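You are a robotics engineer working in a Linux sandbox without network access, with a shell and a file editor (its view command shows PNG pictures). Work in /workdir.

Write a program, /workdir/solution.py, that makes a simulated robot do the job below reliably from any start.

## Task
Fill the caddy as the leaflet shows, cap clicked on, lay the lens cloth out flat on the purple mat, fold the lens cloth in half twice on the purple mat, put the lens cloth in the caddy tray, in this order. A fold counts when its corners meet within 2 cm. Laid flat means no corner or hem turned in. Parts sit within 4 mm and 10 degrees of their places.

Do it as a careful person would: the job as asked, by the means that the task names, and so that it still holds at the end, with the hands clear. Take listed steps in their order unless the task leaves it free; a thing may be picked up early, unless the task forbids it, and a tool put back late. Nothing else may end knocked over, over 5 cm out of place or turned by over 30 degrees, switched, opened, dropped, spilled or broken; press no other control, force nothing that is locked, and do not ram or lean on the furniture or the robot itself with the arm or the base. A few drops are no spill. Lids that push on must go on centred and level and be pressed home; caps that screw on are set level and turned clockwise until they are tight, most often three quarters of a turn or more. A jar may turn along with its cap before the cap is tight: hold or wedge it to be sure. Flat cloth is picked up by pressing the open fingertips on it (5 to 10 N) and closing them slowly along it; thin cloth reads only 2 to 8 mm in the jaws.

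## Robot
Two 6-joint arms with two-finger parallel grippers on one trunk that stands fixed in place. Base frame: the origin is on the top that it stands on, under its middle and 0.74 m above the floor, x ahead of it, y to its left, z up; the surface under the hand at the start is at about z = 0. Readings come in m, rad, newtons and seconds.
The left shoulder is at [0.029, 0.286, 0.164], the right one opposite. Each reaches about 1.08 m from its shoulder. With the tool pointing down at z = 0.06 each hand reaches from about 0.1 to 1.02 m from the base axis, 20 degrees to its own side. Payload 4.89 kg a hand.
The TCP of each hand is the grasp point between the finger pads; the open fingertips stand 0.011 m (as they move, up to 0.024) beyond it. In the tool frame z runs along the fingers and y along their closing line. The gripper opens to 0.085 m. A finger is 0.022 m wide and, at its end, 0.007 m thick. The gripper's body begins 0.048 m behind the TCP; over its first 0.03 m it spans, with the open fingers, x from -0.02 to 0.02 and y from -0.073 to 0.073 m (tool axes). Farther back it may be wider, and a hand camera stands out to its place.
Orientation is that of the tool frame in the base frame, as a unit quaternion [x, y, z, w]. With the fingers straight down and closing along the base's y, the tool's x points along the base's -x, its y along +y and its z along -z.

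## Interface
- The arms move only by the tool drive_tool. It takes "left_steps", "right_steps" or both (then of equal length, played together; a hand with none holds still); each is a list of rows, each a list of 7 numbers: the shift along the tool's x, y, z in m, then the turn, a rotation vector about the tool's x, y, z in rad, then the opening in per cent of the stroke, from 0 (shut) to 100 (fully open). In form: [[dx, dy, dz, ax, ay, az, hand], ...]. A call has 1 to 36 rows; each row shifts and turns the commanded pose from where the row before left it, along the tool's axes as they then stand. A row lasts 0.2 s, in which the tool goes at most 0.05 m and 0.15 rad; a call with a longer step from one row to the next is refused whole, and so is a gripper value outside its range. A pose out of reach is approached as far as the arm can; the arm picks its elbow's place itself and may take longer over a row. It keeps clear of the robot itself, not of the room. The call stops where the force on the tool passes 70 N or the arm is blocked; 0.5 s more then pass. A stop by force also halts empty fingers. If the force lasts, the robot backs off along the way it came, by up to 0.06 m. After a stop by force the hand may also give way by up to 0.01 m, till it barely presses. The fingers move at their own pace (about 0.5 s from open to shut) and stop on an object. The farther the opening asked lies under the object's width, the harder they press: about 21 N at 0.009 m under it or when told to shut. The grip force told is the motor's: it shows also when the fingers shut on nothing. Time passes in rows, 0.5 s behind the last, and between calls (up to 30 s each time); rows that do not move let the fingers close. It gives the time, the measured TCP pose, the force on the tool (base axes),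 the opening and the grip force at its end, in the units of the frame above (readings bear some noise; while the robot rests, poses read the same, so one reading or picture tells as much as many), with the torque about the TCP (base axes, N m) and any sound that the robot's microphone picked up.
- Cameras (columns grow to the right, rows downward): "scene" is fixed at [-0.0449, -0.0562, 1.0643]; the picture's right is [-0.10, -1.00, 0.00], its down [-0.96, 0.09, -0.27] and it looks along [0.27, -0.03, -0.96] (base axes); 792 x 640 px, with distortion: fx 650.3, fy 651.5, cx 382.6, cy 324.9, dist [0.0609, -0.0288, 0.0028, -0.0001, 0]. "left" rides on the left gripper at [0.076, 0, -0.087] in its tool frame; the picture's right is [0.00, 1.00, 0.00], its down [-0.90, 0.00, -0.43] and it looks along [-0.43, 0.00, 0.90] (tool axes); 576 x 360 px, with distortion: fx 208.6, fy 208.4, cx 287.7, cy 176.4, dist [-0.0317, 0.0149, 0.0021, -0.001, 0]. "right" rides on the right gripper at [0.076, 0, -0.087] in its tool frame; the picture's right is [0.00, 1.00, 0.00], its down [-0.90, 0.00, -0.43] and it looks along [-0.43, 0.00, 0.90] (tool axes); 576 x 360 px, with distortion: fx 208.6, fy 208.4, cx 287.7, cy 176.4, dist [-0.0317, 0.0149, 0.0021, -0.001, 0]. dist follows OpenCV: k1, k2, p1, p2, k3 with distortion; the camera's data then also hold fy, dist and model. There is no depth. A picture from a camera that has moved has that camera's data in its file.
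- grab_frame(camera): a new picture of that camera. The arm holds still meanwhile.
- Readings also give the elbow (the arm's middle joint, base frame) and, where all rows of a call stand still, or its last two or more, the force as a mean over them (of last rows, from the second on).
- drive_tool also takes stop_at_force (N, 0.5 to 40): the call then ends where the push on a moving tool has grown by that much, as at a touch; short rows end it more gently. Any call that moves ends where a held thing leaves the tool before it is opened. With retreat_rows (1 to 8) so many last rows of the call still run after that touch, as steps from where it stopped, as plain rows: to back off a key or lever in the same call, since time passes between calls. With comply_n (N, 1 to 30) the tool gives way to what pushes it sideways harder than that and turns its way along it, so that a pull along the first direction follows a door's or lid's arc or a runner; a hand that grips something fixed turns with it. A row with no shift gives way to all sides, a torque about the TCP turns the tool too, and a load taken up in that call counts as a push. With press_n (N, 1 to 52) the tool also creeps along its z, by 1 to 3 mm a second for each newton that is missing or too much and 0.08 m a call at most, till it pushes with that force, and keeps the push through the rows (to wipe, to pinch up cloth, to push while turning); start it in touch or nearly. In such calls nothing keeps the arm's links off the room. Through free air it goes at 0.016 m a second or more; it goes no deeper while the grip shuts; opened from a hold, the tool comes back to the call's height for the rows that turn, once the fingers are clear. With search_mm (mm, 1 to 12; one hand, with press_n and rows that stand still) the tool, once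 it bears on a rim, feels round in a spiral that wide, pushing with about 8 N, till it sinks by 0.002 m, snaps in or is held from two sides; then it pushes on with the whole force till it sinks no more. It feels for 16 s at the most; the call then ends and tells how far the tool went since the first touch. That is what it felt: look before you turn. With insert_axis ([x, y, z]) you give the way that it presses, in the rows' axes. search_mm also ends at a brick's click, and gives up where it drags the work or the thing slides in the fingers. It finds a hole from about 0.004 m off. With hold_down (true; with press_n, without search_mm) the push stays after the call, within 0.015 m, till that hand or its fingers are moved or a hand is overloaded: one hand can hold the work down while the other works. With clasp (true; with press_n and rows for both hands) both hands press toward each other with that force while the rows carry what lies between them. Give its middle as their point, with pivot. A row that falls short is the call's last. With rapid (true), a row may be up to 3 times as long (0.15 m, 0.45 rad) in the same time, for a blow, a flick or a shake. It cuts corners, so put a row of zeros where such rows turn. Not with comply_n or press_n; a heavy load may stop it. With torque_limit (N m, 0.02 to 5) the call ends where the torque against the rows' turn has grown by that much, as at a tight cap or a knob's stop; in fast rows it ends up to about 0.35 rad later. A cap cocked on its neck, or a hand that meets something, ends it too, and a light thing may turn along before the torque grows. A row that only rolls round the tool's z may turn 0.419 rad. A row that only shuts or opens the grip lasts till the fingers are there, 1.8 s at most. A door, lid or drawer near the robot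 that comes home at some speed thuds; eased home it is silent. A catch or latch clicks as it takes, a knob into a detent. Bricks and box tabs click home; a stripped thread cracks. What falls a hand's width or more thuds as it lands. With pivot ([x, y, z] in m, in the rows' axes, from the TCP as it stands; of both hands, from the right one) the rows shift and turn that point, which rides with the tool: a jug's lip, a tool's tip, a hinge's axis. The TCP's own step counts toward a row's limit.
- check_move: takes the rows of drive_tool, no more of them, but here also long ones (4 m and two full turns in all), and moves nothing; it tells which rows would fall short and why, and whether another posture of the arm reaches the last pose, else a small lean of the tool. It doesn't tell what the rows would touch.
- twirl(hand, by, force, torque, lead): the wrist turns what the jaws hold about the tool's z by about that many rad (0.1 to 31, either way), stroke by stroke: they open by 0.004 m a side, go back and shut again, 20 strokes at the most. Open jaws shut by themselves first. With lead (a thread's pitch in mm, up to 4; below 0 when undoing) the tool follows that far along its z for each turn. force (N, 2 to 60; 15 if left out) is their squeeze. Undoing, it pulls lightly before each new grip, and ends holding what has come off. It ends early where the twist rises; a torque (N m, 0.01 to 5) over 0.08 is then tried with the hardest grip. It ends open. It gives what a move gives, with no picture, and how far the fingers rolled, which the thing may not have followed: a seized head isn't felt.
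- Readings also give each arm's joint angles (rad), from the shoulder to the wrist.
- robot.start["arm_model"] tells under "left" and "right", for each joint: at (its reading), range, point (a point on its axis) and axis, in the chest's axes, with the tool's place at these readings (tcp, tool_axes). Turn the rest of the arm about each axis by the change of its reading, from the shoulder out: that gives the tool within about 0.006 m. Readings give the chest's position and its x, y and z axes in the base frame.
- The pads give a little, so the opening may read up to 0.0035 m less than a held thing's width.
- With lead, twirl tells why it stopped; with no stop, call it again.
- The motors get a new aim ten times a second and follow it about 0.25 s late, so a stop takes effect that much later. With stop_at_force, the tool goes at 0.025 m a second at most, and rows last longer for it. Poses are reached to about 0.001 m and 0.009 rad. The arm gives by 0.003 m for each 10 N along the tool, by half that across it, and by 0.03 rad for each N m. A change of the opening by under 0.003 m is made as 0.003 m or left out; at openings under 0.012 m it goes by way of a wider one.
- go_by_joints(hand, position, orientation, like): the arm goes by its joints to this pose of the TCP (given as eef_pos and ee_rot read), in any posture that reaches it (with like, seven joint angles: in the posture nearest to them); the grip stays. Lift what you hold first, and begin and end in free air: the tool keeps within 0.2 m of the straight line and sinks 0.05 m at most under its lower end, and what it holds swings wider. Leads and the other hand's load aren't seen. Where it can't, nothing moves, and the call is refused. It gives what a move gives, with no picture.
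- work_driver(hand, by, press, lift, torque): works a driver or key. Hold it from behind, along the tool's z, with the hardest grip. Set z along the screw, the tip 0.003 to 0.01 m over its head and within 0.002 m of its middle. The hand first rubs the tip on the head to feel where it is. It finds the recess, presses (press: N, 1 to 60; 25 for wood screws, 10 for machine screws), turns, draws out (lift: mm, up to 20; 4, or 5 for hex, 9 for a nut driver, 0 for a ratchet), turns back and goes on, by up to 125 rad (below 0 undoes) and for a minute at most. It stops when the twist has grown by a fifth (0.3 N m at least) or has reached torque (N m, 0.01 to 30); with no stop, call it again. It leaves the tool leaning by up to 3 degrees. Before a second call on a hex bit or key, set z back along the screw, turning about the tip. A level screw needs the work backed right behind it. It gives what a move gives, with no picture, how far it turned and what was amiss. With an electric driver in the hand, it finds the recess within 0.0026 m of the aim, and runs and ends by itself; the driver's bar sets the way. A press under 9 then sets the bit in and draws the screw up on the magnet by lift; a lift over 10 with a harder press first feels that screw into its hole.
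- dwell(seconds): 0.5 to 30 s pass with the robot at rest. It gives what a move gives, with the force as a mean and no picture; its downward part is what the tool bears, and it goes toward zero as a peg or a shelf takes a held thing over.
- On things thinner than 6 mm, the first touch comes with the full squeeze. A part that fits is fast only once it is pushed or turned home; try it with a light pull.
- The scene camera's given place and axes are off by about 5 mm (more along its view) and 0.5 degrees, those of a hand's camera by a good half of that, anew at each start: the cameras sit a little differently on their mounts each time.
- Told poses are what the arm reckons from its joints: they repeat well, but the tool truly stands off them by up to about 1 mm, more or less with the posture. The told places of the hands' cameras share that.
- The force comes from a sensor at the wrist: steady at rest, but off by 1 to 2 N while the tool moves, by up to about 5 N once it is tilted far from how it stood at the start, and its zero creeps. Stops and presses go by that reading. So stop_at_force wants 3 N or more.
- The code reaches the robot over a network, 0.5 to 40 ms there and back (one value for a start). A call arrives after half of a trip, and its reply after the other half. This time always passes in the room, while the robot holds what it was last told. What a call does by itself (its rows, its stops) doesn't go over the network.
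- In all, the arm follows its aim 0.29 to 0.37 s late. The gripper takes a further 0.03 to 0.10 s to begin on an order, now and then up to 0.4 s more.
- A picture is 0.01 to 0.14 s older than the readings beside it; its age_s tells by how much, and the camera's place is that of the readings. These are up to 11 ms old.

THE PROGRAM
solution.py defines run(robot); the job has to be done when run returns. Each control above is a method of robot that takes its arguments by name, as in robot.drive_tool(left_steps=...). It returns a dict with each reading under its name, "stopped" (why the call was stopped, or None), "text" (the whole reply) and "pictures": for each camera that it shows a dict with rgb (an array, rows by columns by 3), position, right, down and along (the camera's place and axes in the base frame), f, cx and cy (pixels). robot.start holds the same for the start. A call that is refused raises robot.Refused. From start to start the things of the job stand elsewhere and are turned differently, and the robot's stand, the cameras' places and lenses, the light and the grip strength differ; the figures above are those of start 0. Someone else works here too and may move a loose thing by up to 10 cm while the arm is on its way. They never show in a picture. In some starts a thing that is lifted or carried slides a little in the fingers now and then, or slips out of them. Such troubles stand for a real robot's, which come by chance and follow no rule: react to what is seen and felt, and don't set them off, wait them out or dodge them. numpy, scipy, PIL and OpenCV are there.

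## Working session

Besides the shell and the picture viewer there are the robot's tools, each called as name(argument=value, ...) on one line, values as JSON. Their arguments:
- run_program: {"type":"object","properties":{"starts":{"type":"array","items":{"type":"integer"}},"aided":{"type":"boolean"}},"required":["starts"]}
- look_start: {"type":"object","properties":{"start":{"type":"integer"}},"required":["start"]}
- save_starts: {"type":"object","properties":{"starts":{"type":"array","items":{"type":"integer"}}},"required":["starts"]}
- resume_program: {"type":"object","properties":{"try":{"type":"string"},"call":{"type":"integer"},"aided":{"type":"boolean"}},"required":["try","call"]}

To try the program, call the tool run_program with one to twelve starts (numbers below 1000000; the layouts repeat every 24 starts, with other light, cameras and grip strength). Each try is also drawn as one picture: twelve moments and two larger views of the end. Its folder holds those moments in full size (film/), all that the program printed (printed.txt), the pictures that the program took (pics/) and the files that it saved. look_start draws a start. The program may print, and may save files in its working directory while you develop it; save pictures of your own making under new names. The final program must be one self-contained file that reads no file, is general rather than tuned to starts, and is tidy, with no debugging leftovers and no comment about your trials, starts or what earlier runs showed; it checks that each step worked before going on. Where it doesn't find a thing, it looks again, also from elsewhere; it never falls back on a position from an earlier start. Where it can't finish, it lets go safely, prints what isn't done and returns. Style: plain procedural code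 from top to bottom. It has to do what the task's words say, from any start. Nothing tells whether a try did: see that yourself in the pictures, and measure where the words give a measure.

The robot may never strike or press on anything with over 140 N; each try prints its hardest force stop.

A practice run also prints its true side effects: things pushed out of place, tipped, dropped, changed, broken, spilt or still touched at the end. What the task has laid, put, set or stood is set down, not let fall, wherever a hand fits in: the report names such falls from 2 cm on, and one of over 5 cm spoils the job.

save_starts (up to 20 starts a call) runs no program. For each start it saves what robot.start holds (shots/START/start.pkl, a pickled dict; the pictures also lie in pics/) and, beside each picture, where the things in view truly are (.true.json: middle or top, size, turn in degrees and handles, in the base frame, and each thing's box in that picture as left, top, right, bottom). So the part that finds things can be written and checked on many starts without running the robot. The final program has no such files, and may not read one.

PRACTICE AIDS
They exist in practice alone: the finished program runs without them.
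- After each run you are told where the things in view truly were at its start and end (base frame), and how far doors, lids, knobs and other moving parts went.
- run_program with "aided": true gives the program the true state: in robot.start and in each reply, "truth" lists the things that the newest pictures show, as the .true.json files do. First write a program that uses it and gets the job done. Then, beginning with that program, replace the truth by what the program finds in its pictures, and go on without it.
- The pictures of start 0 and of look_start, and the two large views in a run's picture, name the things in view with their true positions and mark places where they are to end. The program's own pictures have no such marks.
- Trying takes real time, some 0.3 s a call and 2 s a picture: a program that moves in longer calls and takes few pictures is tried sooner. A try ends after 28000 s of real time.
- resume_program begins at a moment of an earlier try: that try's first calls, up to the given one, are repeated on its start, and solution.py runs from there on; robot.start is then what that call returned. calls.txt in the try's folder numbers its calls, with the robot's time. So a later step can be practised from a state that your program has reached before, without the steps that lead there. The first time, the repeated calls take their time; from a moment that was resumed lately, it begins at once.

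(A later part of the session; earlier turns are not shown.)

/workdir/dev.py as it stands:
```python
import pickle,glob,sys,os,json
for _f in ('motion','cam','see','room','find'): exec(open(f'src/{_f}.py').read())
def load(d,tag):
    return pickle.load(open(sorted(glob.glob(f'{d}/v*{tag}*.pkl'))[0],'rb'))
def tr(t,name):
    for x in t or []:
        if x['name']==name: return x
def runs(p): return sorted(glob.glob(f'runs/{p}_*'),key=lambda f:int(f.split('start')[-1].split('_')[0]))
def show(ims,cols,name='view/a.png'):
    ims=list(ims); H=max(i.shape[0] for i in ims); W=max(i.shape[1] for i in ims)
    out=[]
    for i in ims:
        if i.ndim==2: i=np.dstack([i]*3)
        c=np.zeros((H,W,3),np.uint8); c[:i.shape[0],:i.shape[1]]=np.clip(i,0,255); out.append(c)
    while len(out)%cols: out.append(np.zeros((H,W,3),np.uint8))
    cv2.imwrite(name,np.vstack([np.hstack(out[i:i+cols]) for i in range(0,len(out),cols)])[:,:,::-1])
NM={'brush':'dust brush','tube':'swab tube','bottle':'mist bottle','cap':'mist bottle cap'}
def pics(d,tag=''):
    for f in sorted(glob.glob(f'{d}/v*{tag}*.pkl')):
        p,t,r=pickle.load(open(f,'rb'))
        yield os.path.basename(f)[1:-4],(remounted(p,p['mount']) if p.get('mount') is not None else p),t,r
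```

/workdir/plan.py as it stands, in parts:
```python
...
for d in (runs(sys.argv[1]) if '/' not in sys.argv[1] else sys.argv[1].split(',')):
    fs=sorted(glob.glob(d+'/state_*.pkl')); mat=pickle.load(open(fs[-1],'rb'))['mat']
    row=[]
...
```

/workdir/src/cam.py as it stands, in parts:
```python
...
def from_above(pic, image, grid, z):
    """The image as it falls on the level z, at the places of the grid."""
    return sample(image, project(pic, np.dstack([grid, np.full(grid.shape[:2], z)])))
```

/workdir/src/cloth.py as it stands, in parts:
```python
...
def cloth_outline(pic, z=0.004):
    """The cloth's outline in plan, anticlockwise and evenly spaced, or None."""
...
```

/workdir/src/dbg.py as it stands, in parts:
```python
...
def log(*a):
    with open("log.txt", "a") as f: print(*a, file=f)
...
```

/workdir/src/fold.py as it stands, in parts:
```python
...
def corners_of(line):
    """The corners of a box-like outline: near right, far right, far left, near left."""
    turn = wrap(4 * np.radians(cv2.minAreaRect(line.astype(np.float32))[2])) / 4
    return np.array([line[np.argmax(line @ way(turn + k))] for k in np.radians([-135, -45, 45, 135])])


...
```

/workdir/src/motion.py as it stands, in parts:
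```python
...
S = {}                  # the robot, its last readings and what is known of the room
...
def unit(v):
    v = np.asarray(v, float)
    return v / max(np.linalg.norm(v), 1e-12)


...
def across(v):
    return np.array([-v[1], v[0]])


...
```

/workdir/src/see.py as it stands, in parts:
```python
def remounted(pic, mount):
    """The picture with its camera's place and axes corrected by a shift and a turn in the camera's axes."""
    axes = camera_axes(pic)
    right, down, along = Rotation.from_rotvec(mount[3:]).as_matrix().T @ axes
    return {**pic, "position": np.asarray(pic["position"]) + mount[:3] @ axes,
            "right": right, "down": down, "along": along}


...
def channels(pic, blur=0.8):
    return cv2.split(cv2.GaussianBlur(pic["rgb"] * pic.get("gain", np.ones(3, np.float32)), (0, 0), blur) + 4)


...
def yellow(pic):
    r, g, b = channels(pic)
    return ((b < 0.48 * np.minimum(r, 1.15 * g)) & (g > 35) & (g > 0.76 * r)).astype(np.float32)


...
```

View /workdir/view/a.png

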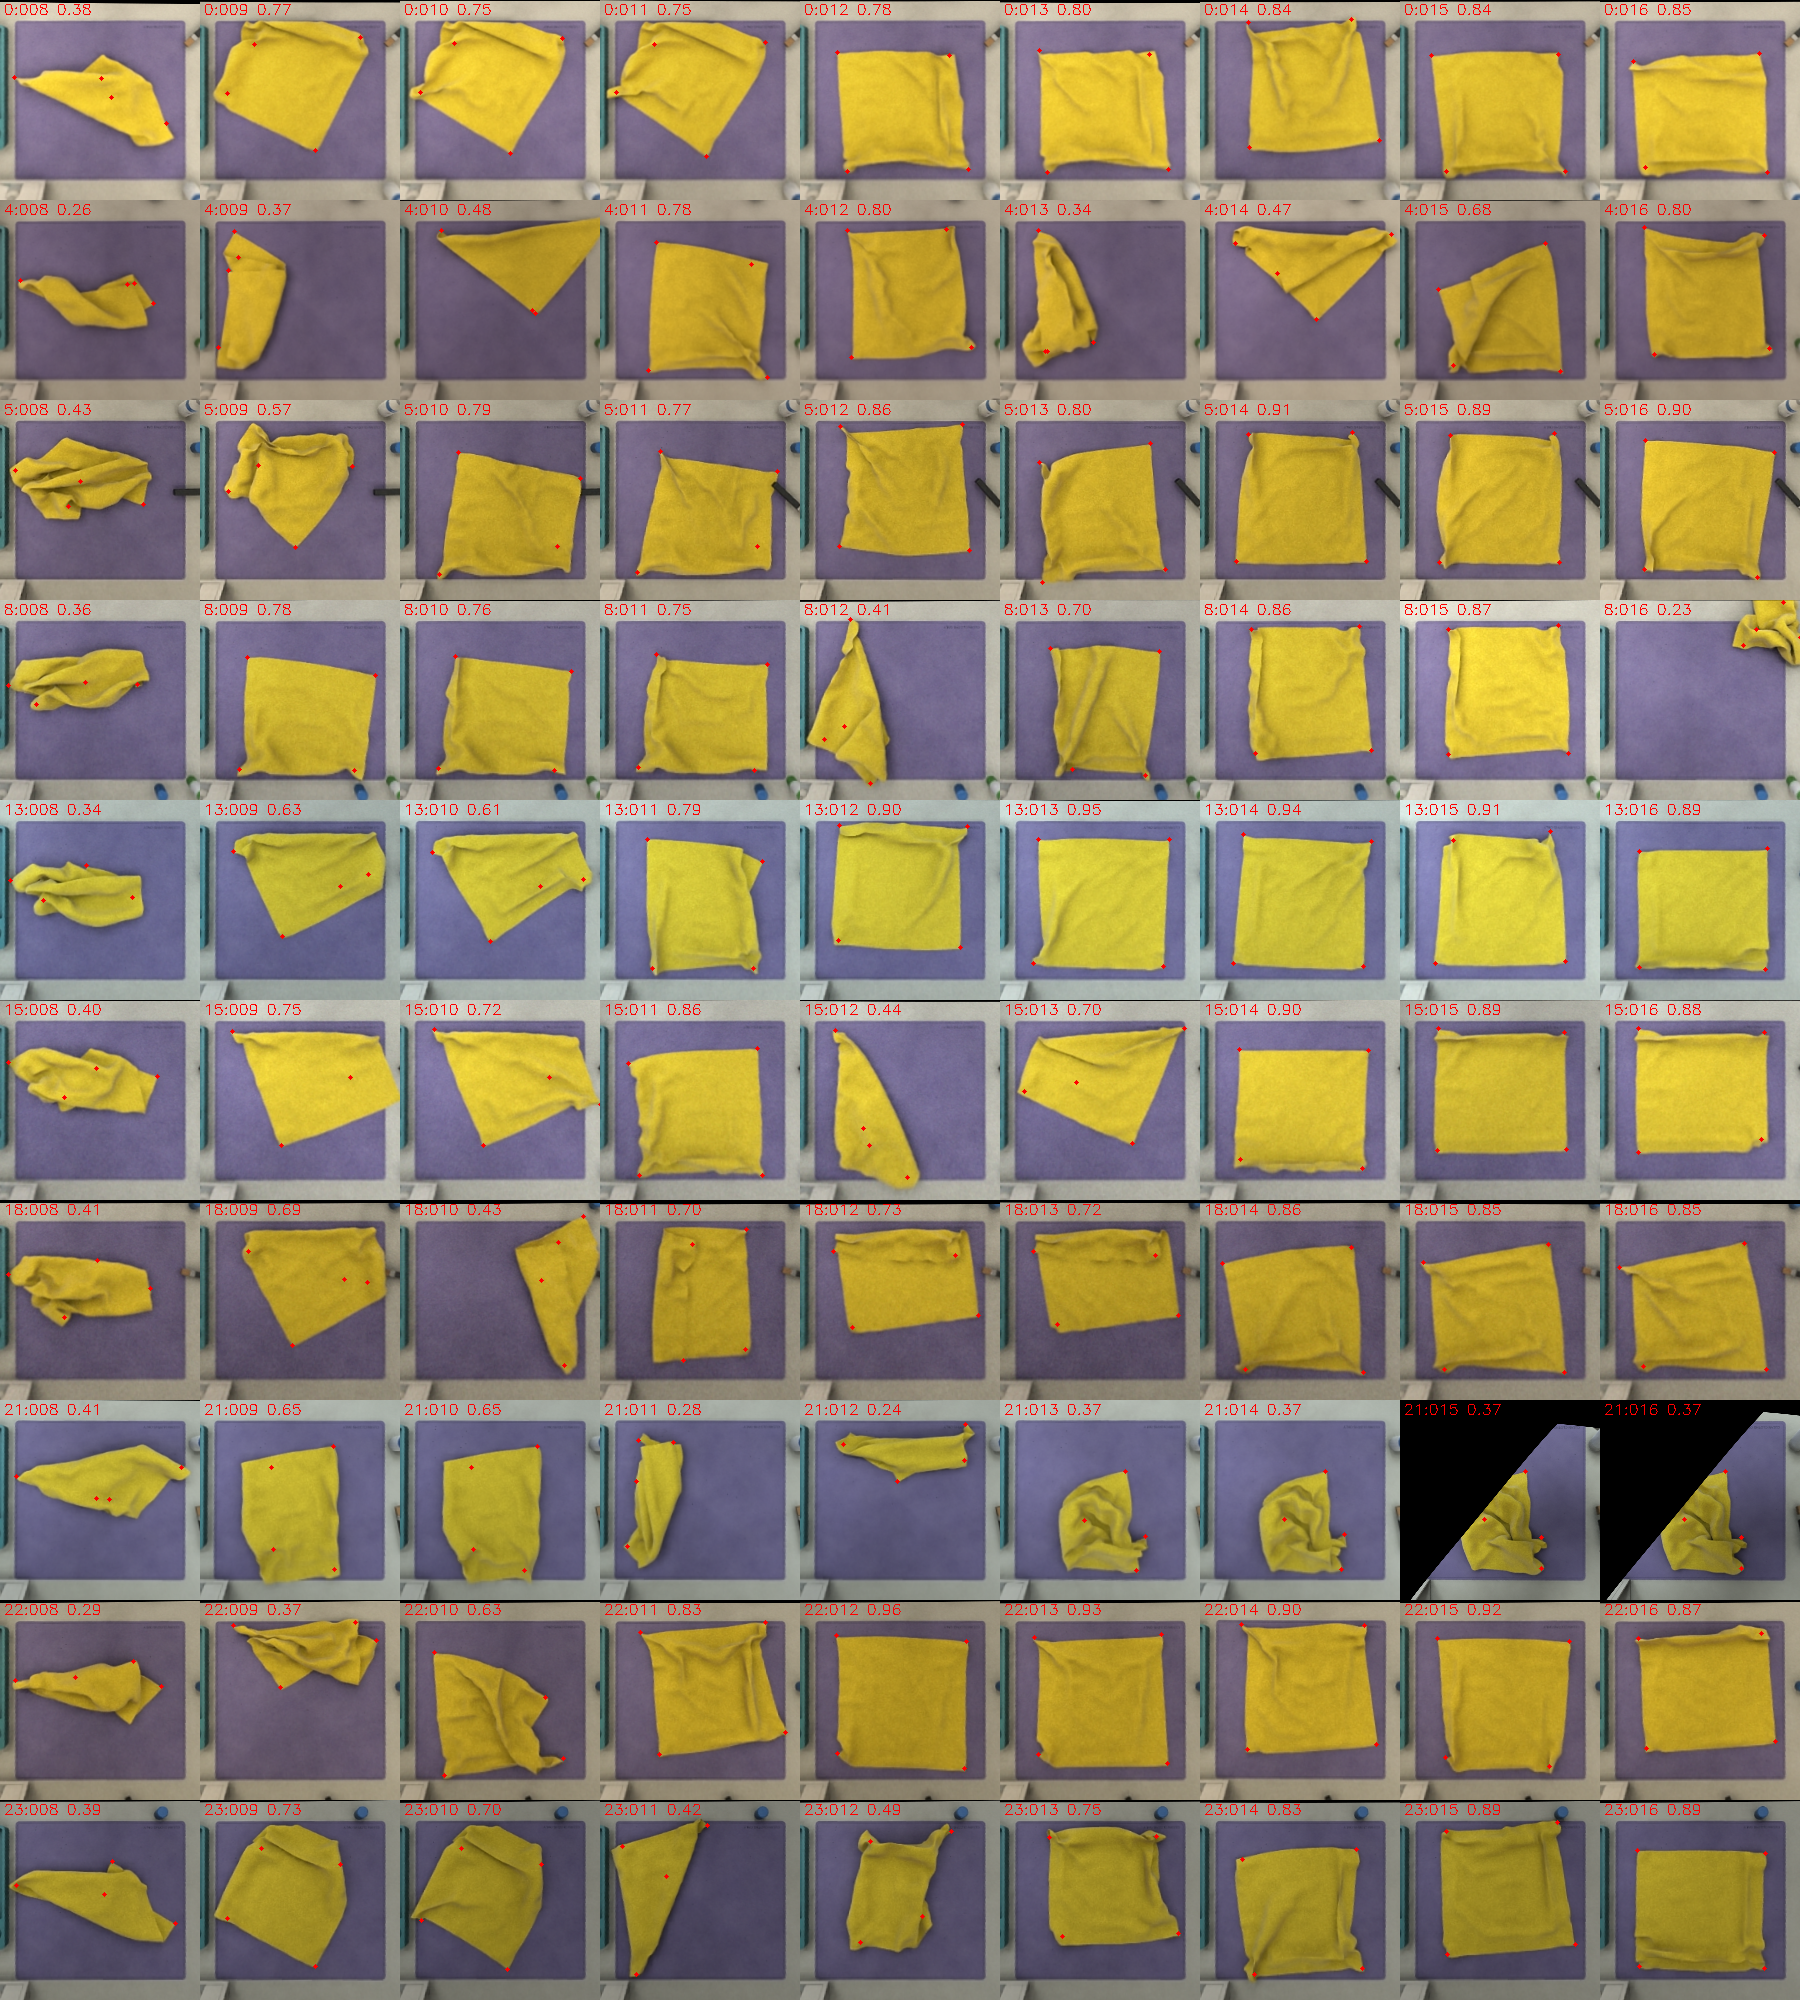

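```bash
cd /workdir && ls runs/*/v*close*.pkl | tr '\n' ' '; cat > /tmp/t1.py <<'E'
exec(open('dev.py').read()); exec(open('src/cloth.py').read()); exec(open('src/fold.py').read())
ims=[]
for f in sorted(glob.glob('runs/*/v*close*.pkl')):
    d=os.path.dirname(f)
    S['mat']=pickle.load(open(sorted(glob.glob(d+'/state_*.pkl'))[-1],'rb'))['mat']
    p,t,r=pickle.load(open(f,'rb')); p=remounted(p,p['mount'])
    im=p['rgb'].copy(); cv2.putText(im,f[5:8]+f[-22:-4],(3,14),0,0.5,(255,0,0),1); ims.append(im)
show(ims,3)
E
python3 /tmp/t1.py
```

```text
runs/013_start0/v009_right_sight_closely.pkl runs/013_start0/v014_right_sight_closely.pkl runs/013_start0/v019_right_sight_closely.pkl runs/013_start0/v024_right_sight_closely.pkl runs/013_start13/v009_left_sight_closely.pkl runs/013_start13/v011_right_sight_closely.pkl runs/013_start13/v016_right_sight_closely.pkl runs/013_start13/v021_right_sight_closely.pkl runs/013_start13/v026_right_sight_closely.pkl runs/013_start22/v009_right_sight_closely.pkl runs/013_start22/v014_right_sight_closely.pkl runs/013_start22/v019_right_sight_closely.pkl runs/013_start22/v024_right_sight_closely.pkl runs/013_start4/v011_right_sight_closely.pkl runs/013_start4/v016_right_sight_closely.pkl runs/013_start4/v021_right_sight_closely.pkl runs/013_start4/v026_right_sight_closely.pkl runs/013_start9/v009_right_sight_closely.pkl runs/013_start9/v014_right_sight_closely.pkl runs/013_start9/v019_right_sight_closely.pkl runs/013_start9/v024_right_sight_closely.pkl runs/018_start3/v003_right_close.pkl runs/018_start3/v004_right_close.pkl runs/018_start3/v005_right_close.pkl runs/019_start3/v005_right_close.pkl runs/020_start3/v006_right_close.pkl runs/023_start3/v003_right_close.pkl runs/023_start3/v005_right_close.pkl runs/024_start3/v002_right_close.pkl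 runs/025_start13/v003_right_close.pkl runs/025_start13/v004_right_close.pkl runs/028_start13/v004_right_close.pkl runs/028_start13/v005_right_close.pkl runs/029_start13/v004_right_close.pkl runs/029_start13/v005_right_close.pkl runs/031_start13/v006_right_close.pkl runs/031_start13/v008_right_close.pkl runs/031_start13/v012_right_close.pkl Traceback (most recent call last):
  File "/tmp/t1.py", line 5, in <module>
    S['mat']=pickle.load(open(sorted(glob.glob(d+'/state_*.pkl'))[-1],'rb'))['mat']
                              ~~~~~~~~~~~~~~~~~~~~~~~~~~~~~~~~~~~^^^^
IndexError: list index out of range
```

View /workdir/view/a.png

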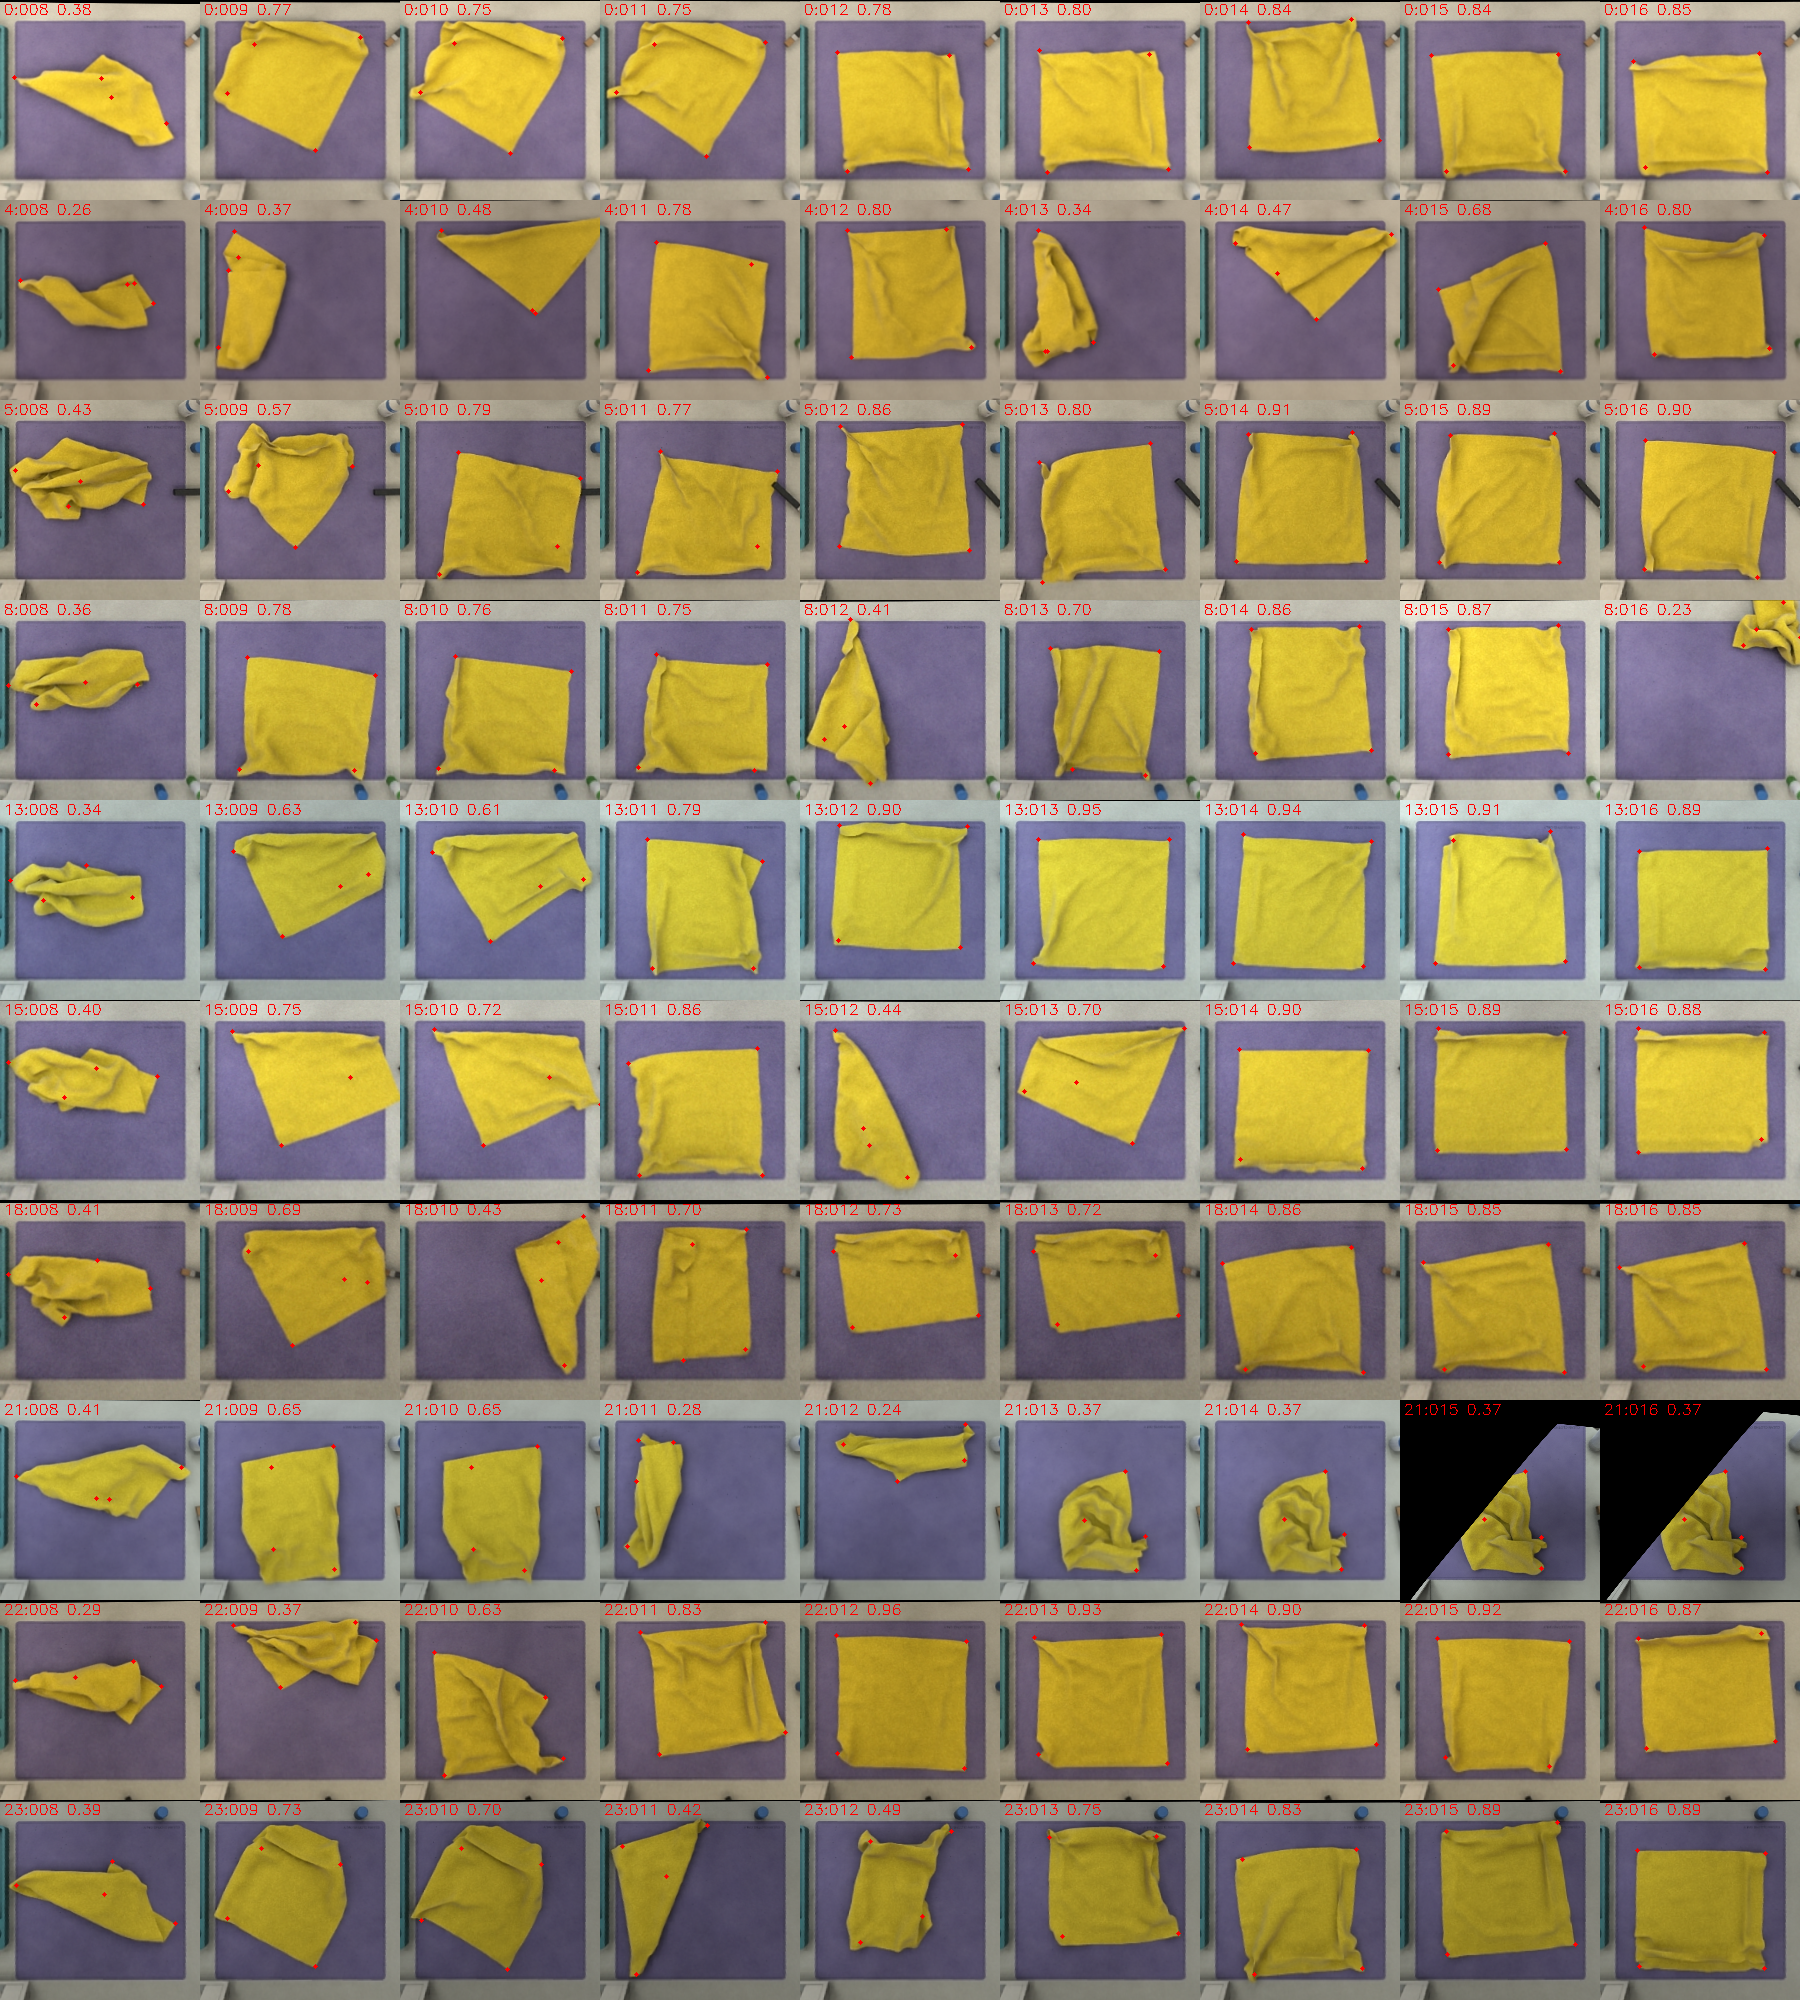

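```bash
cd /workdir && sed -i 's/v\*close\*.pkl/v*_close.pkl/' /tmp/t1.py && sed -i 's/show(ims,3)/show([cv2.resize(i,None,fx=.75,fy=.75,interpolation=cv2.INTER_AREA) for i in ims],4)/' /tmp/t1.py && python3 /tmp/t1.py && echo ok
```

```text
ok
```

View /workdir/view/a.png

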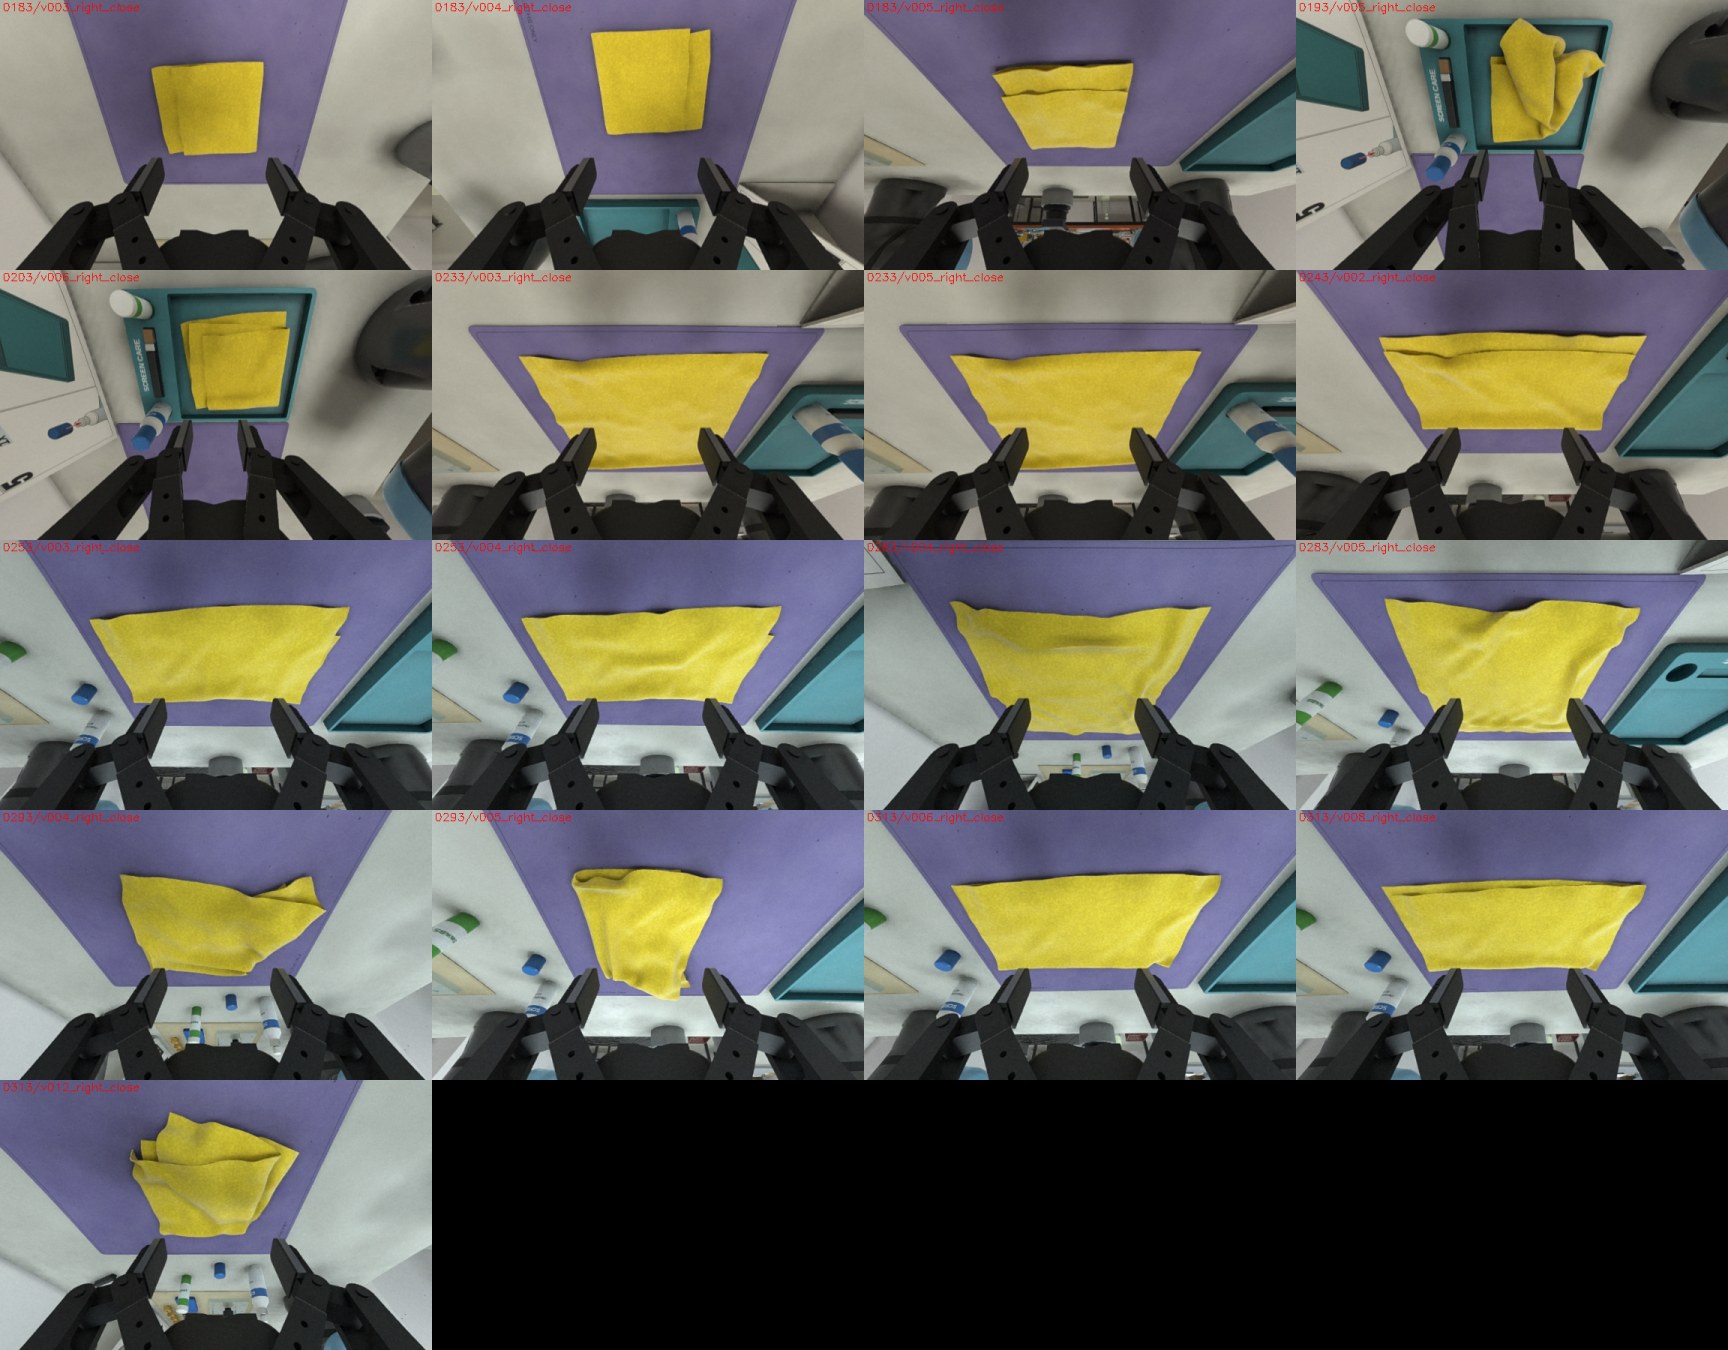

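```bash
cd /workdir && cat > /tmp/t1.py <<'E'
exec(open('dev.py').read()); exec(open('src/cloth.py').read()); exec(open('src/fold.py').read())
def hem_inset(pic, spot, inward):
    depths, run = np.arange(-0.012, 0.06, 0.0005), np.arange(-0.024, 0.025, 0.002)
    r, g, _ = channels(pic, 0.5)
    best = (0.0, None)
    for slope in np.arange(-0.2, 0.21, 0.05):
        grid = spot + (depths[:, None, None] + slope * run[:, None]) * inward + run[:, None] * across(inward)
        light = np.log(from_above(pic, r + g, grid, 0.004) + 1).mean(1)
        cloth = from_above(pic, yellow(pic), grid, 0.004).mean(1) > 0.5
        shadow = (ndimage.grey_closing(light, 11) - light) * (np.cumsum(cloth) > 4) * cloth
        best = max(best, (shadow.max(), depths[shadow.argmax()] - depths[cloth.argmax()]), key=lambda b: b[0])
    return best
for f in sorted(glob.glob('runs/*/v*_close.pkl')):
    d=os.path.dirname(f)
    S['mat']=pickle.load(open(sorted(glob.glob(d+'/state_*.pkl'))[-1],'rb'))['mat']
    p,t,r=pickle.load(open(f,'rb')); p=remounted(p,p['mount'])
    line=cloth_outline(p); c=corners_of(line)
    k=int(np.argmax([unit(c[(i+1)%4]+c[i]-2*c.mean(0))@unit(p['position'][:2]-c.mean(0)) for i in range(4)]))
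    a,b=c[k],c[(k+1)%4]; inward=across(unit(b-a))
    out=[hem_inset(p,a+(b-a)*w,inward) for w in (.15,.5,.85)]
    print(f[5:8],f[-20:-16],' '.join('%.3f/%4.1f'%(s,1000*(x or 0)) for s,x in out), np.round(1000*np.linalg.norm(c-np.roll(c,1,0),axis=1)), (np.array(tr(t,'lens cloth')['own_corners'])[:,:2]*1000).round().astype(int).tolist())
E
python3 /tmp/t1.py
```

```text
018 v003 0.008/52.5 0.010/44.5 0.009/48.0 [137. 149. 133. 145.] [[457, -120], [452, -121], [429, -119], [428, -121]]
018 v004 0.012/12.0 0.010/45.5 0.012/62.5 [137. 148. 131. 147.] [[457, -120], [452, -121], [429, -119], [428, -121]]
018 v005 0.272/31.0 0.327/30.0 0.255/32.0 [139. 145. 134. 138.] [[457, -120], [452, -121], [429, -119], [428, -121]]
019 v005 0.096/71.5 0.016/24.5 0.031/67.5 [147. 136. 183.  84.] [[334, -436], [278, -387], [382, -437], [381, -427]]
020 v006 0.126/21.0 0.082/ 9.0 0.040/19.5 [143. 146. 135. 141.] [[389, -440], [403, -439], [376, -444], [371, -424]]
023 v003 0.005/31.5 0.008/39.0 0.009/39.0 [258. 251. 271. 275.] [[282, -226], [271, 45], [517, 53], [521, -222]]
023 v005 0.007/54.0 0.009/30.5 0.009/39.0 [259. 253. 271. 274.] [[282, -226], [271, 45], [517, 53], [521, -222]]
024 v002 0.304/17.0 0.257/18.5 0.339/19.0 [293. 151. 270. 147.] [[449, -217], [448, 56], [434, 57], [429, -216]]
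025 v003 0.010/19.5 0.013/17.5 0.008/16.0 [274. 156. 266. 140.] [[439, 164], [422, -111], [455, -103], [438, 168]]
025 v004 0.008/13.5 0.017/60.0 0.009/48.0 [269. 156. 264. 136.] [[439, 164], [422, -111], [455, -101], [438, 167]]
028 v004 0.010/14.5 0.029/27.5 0.011/10.0 [254. 254. 174. 198.] [[259, 152], [257, -119], [519, -123], [527, 133]]
028 v005 0.010/23.0 0.009/35.0 0.011/52.5 [220. 242. 252. 253.] [[259, 152], [257, -119], [519, -123], [527, 133]]
029 v004 0.197/12.0 0.008/24.0 0.013/29.0 [162. 190. 148. 157.] [[281, -7], [262, -17], [450, -17], [458, 27]]
029 v005 0.008/27.5 0.007/27.5 0.150/ 8.5 [146. 196. 144. 171.] [[281, -7], [262, -17], [450, -17], [458, 27]]
031 v006 0.008/24.5 0.012/59.0 0.010/11.5 [274. 141. 273. 140.] [[432, 165], [424, -111], [431, -112], [432, 160]]
031 v008 0.009/26.5 0.300/ 6.5 0.281/ 8.5 [274. 141. 272. 138.] [[432, 165], [423, -111], [425, -110], [423, 160]]
031 v012 0.033/11.5 0.167/27.5 0.088/42.5 [132. 126. 165. 126.] [[336, 21], [370, -40], [415, -8], [404, -17]]
```

```bash
cd /workdir && sed -n '/^def run/,/^_STATE/p' runs/020_start3/solution.py | cut -c1-220 | grep -v _STATE; cut -c1-250 runs/020_start3/log.txt; grep -n "def edge_grip" -A22 runs/020_start3/solution.py | cut -c1-200
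```

```text
def run(robot):
    begin(_Robot(robot)); restore()
    try:
        line = view_cloth()
        mid = line.mean(0); top = np.median(line[(np.abs(line[:, 0] - mid[0]) < 0.02) & (line[:, 1] > mid[1]), 1])
        log(mid, top)
        q = pose([mid[0], top - 0.02, TOUCH], 0.0)
        travel("right", at_height(q, 0.06), 0.1, grip=0.056); snap("right", "before")
        pinch({"right": (q, np.zeros(2))}, {"right": 0.056}); snap("right", "pinched")
        go("right", pose([q[0], q[1] - 0.02, 0.12], 0.0), pose([q[0], q[1] - 0.06, 0.2], 0.0), step=0.015, hold=2); say("hang"); snap("scene", "hang")
        tray = placed(S["caddy"], TRAY)
        go("right", pose([*(tray + [0, -0.075]), 0.2], 0.0), step=0.02, hold=2); say("over")
        go("right", pose([*(tray + [0, -0.075]), 0.15], 0.0), pose([*(tray + [0, 0.035]), 0.055], 0.0), pose([*(tray + [0, 0.055]), TOUCH + 0.008], 0.0), step=0.015); say("laid")
        release(["right"])
        travel("right", pose([*(tray + [0.03, 0]), 0.2], 0.0), 0.14); snap("right", "tray"); say("view")
        travel("right", pose([*(tray + [0.03, 0.03]), 0.16], 1.57), 0.14); snap("right", "close")
    except Trouble as e:
        print("TROUBLE", e)
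    say("end")

[ 0.37881806 -0.05783897] 0.010868293455085332
[pinch] #228 t=387/144 l 460 289 299 h-1.6 w85.1 | r 380 -9 48 h0.0 w3.3  C 455 -114 6, 453 -118 5, 429 -119 3, 427 -100 12 open 0.25 top 52
[hang] #230 t=390/159 l 460 289 299 h-1.6 w85.1 | r 379 -70 200 h0.0 w3.3  C 441 -78 64, 455 -76 64, 430 -52 54, 425 -81 84 open 0.08 top 200
[over] #232 t=395/178 l 460 289 299 h-1.6 w85.1 | r 322 -457 200 h-0.0 w3.3  C 384 -471 64, 399 -468 65, 374 -447 53, 367 -473 84 open 0.08 top 200
[laid] #233 t=399/192 l 460 289 299 h-1.6 w85.1 | r 324 -328 34 h0.0 w3.3  C 389 -440 14, 402 -439 8, 376 -444 5, 371 -422 16 open 0.26 top 40
[view] #238 t=403/205 l 460 289 299 h-1.6 w85.1 | r 353 -383 200 h0.0 w40.3  C 389 -440 14, 403 -439 8, 376 -444 5, 371 -424 17 open 0.28 top 25
[end] #240 t=406/209 l 460 289 299 h-1.6 w85.1 | r 354 -353 160 h1.6 w40.3  C 389 -440 14, 403 -439 8, 376 -444 5, 371 -424 17 open 0.28 top 25
```

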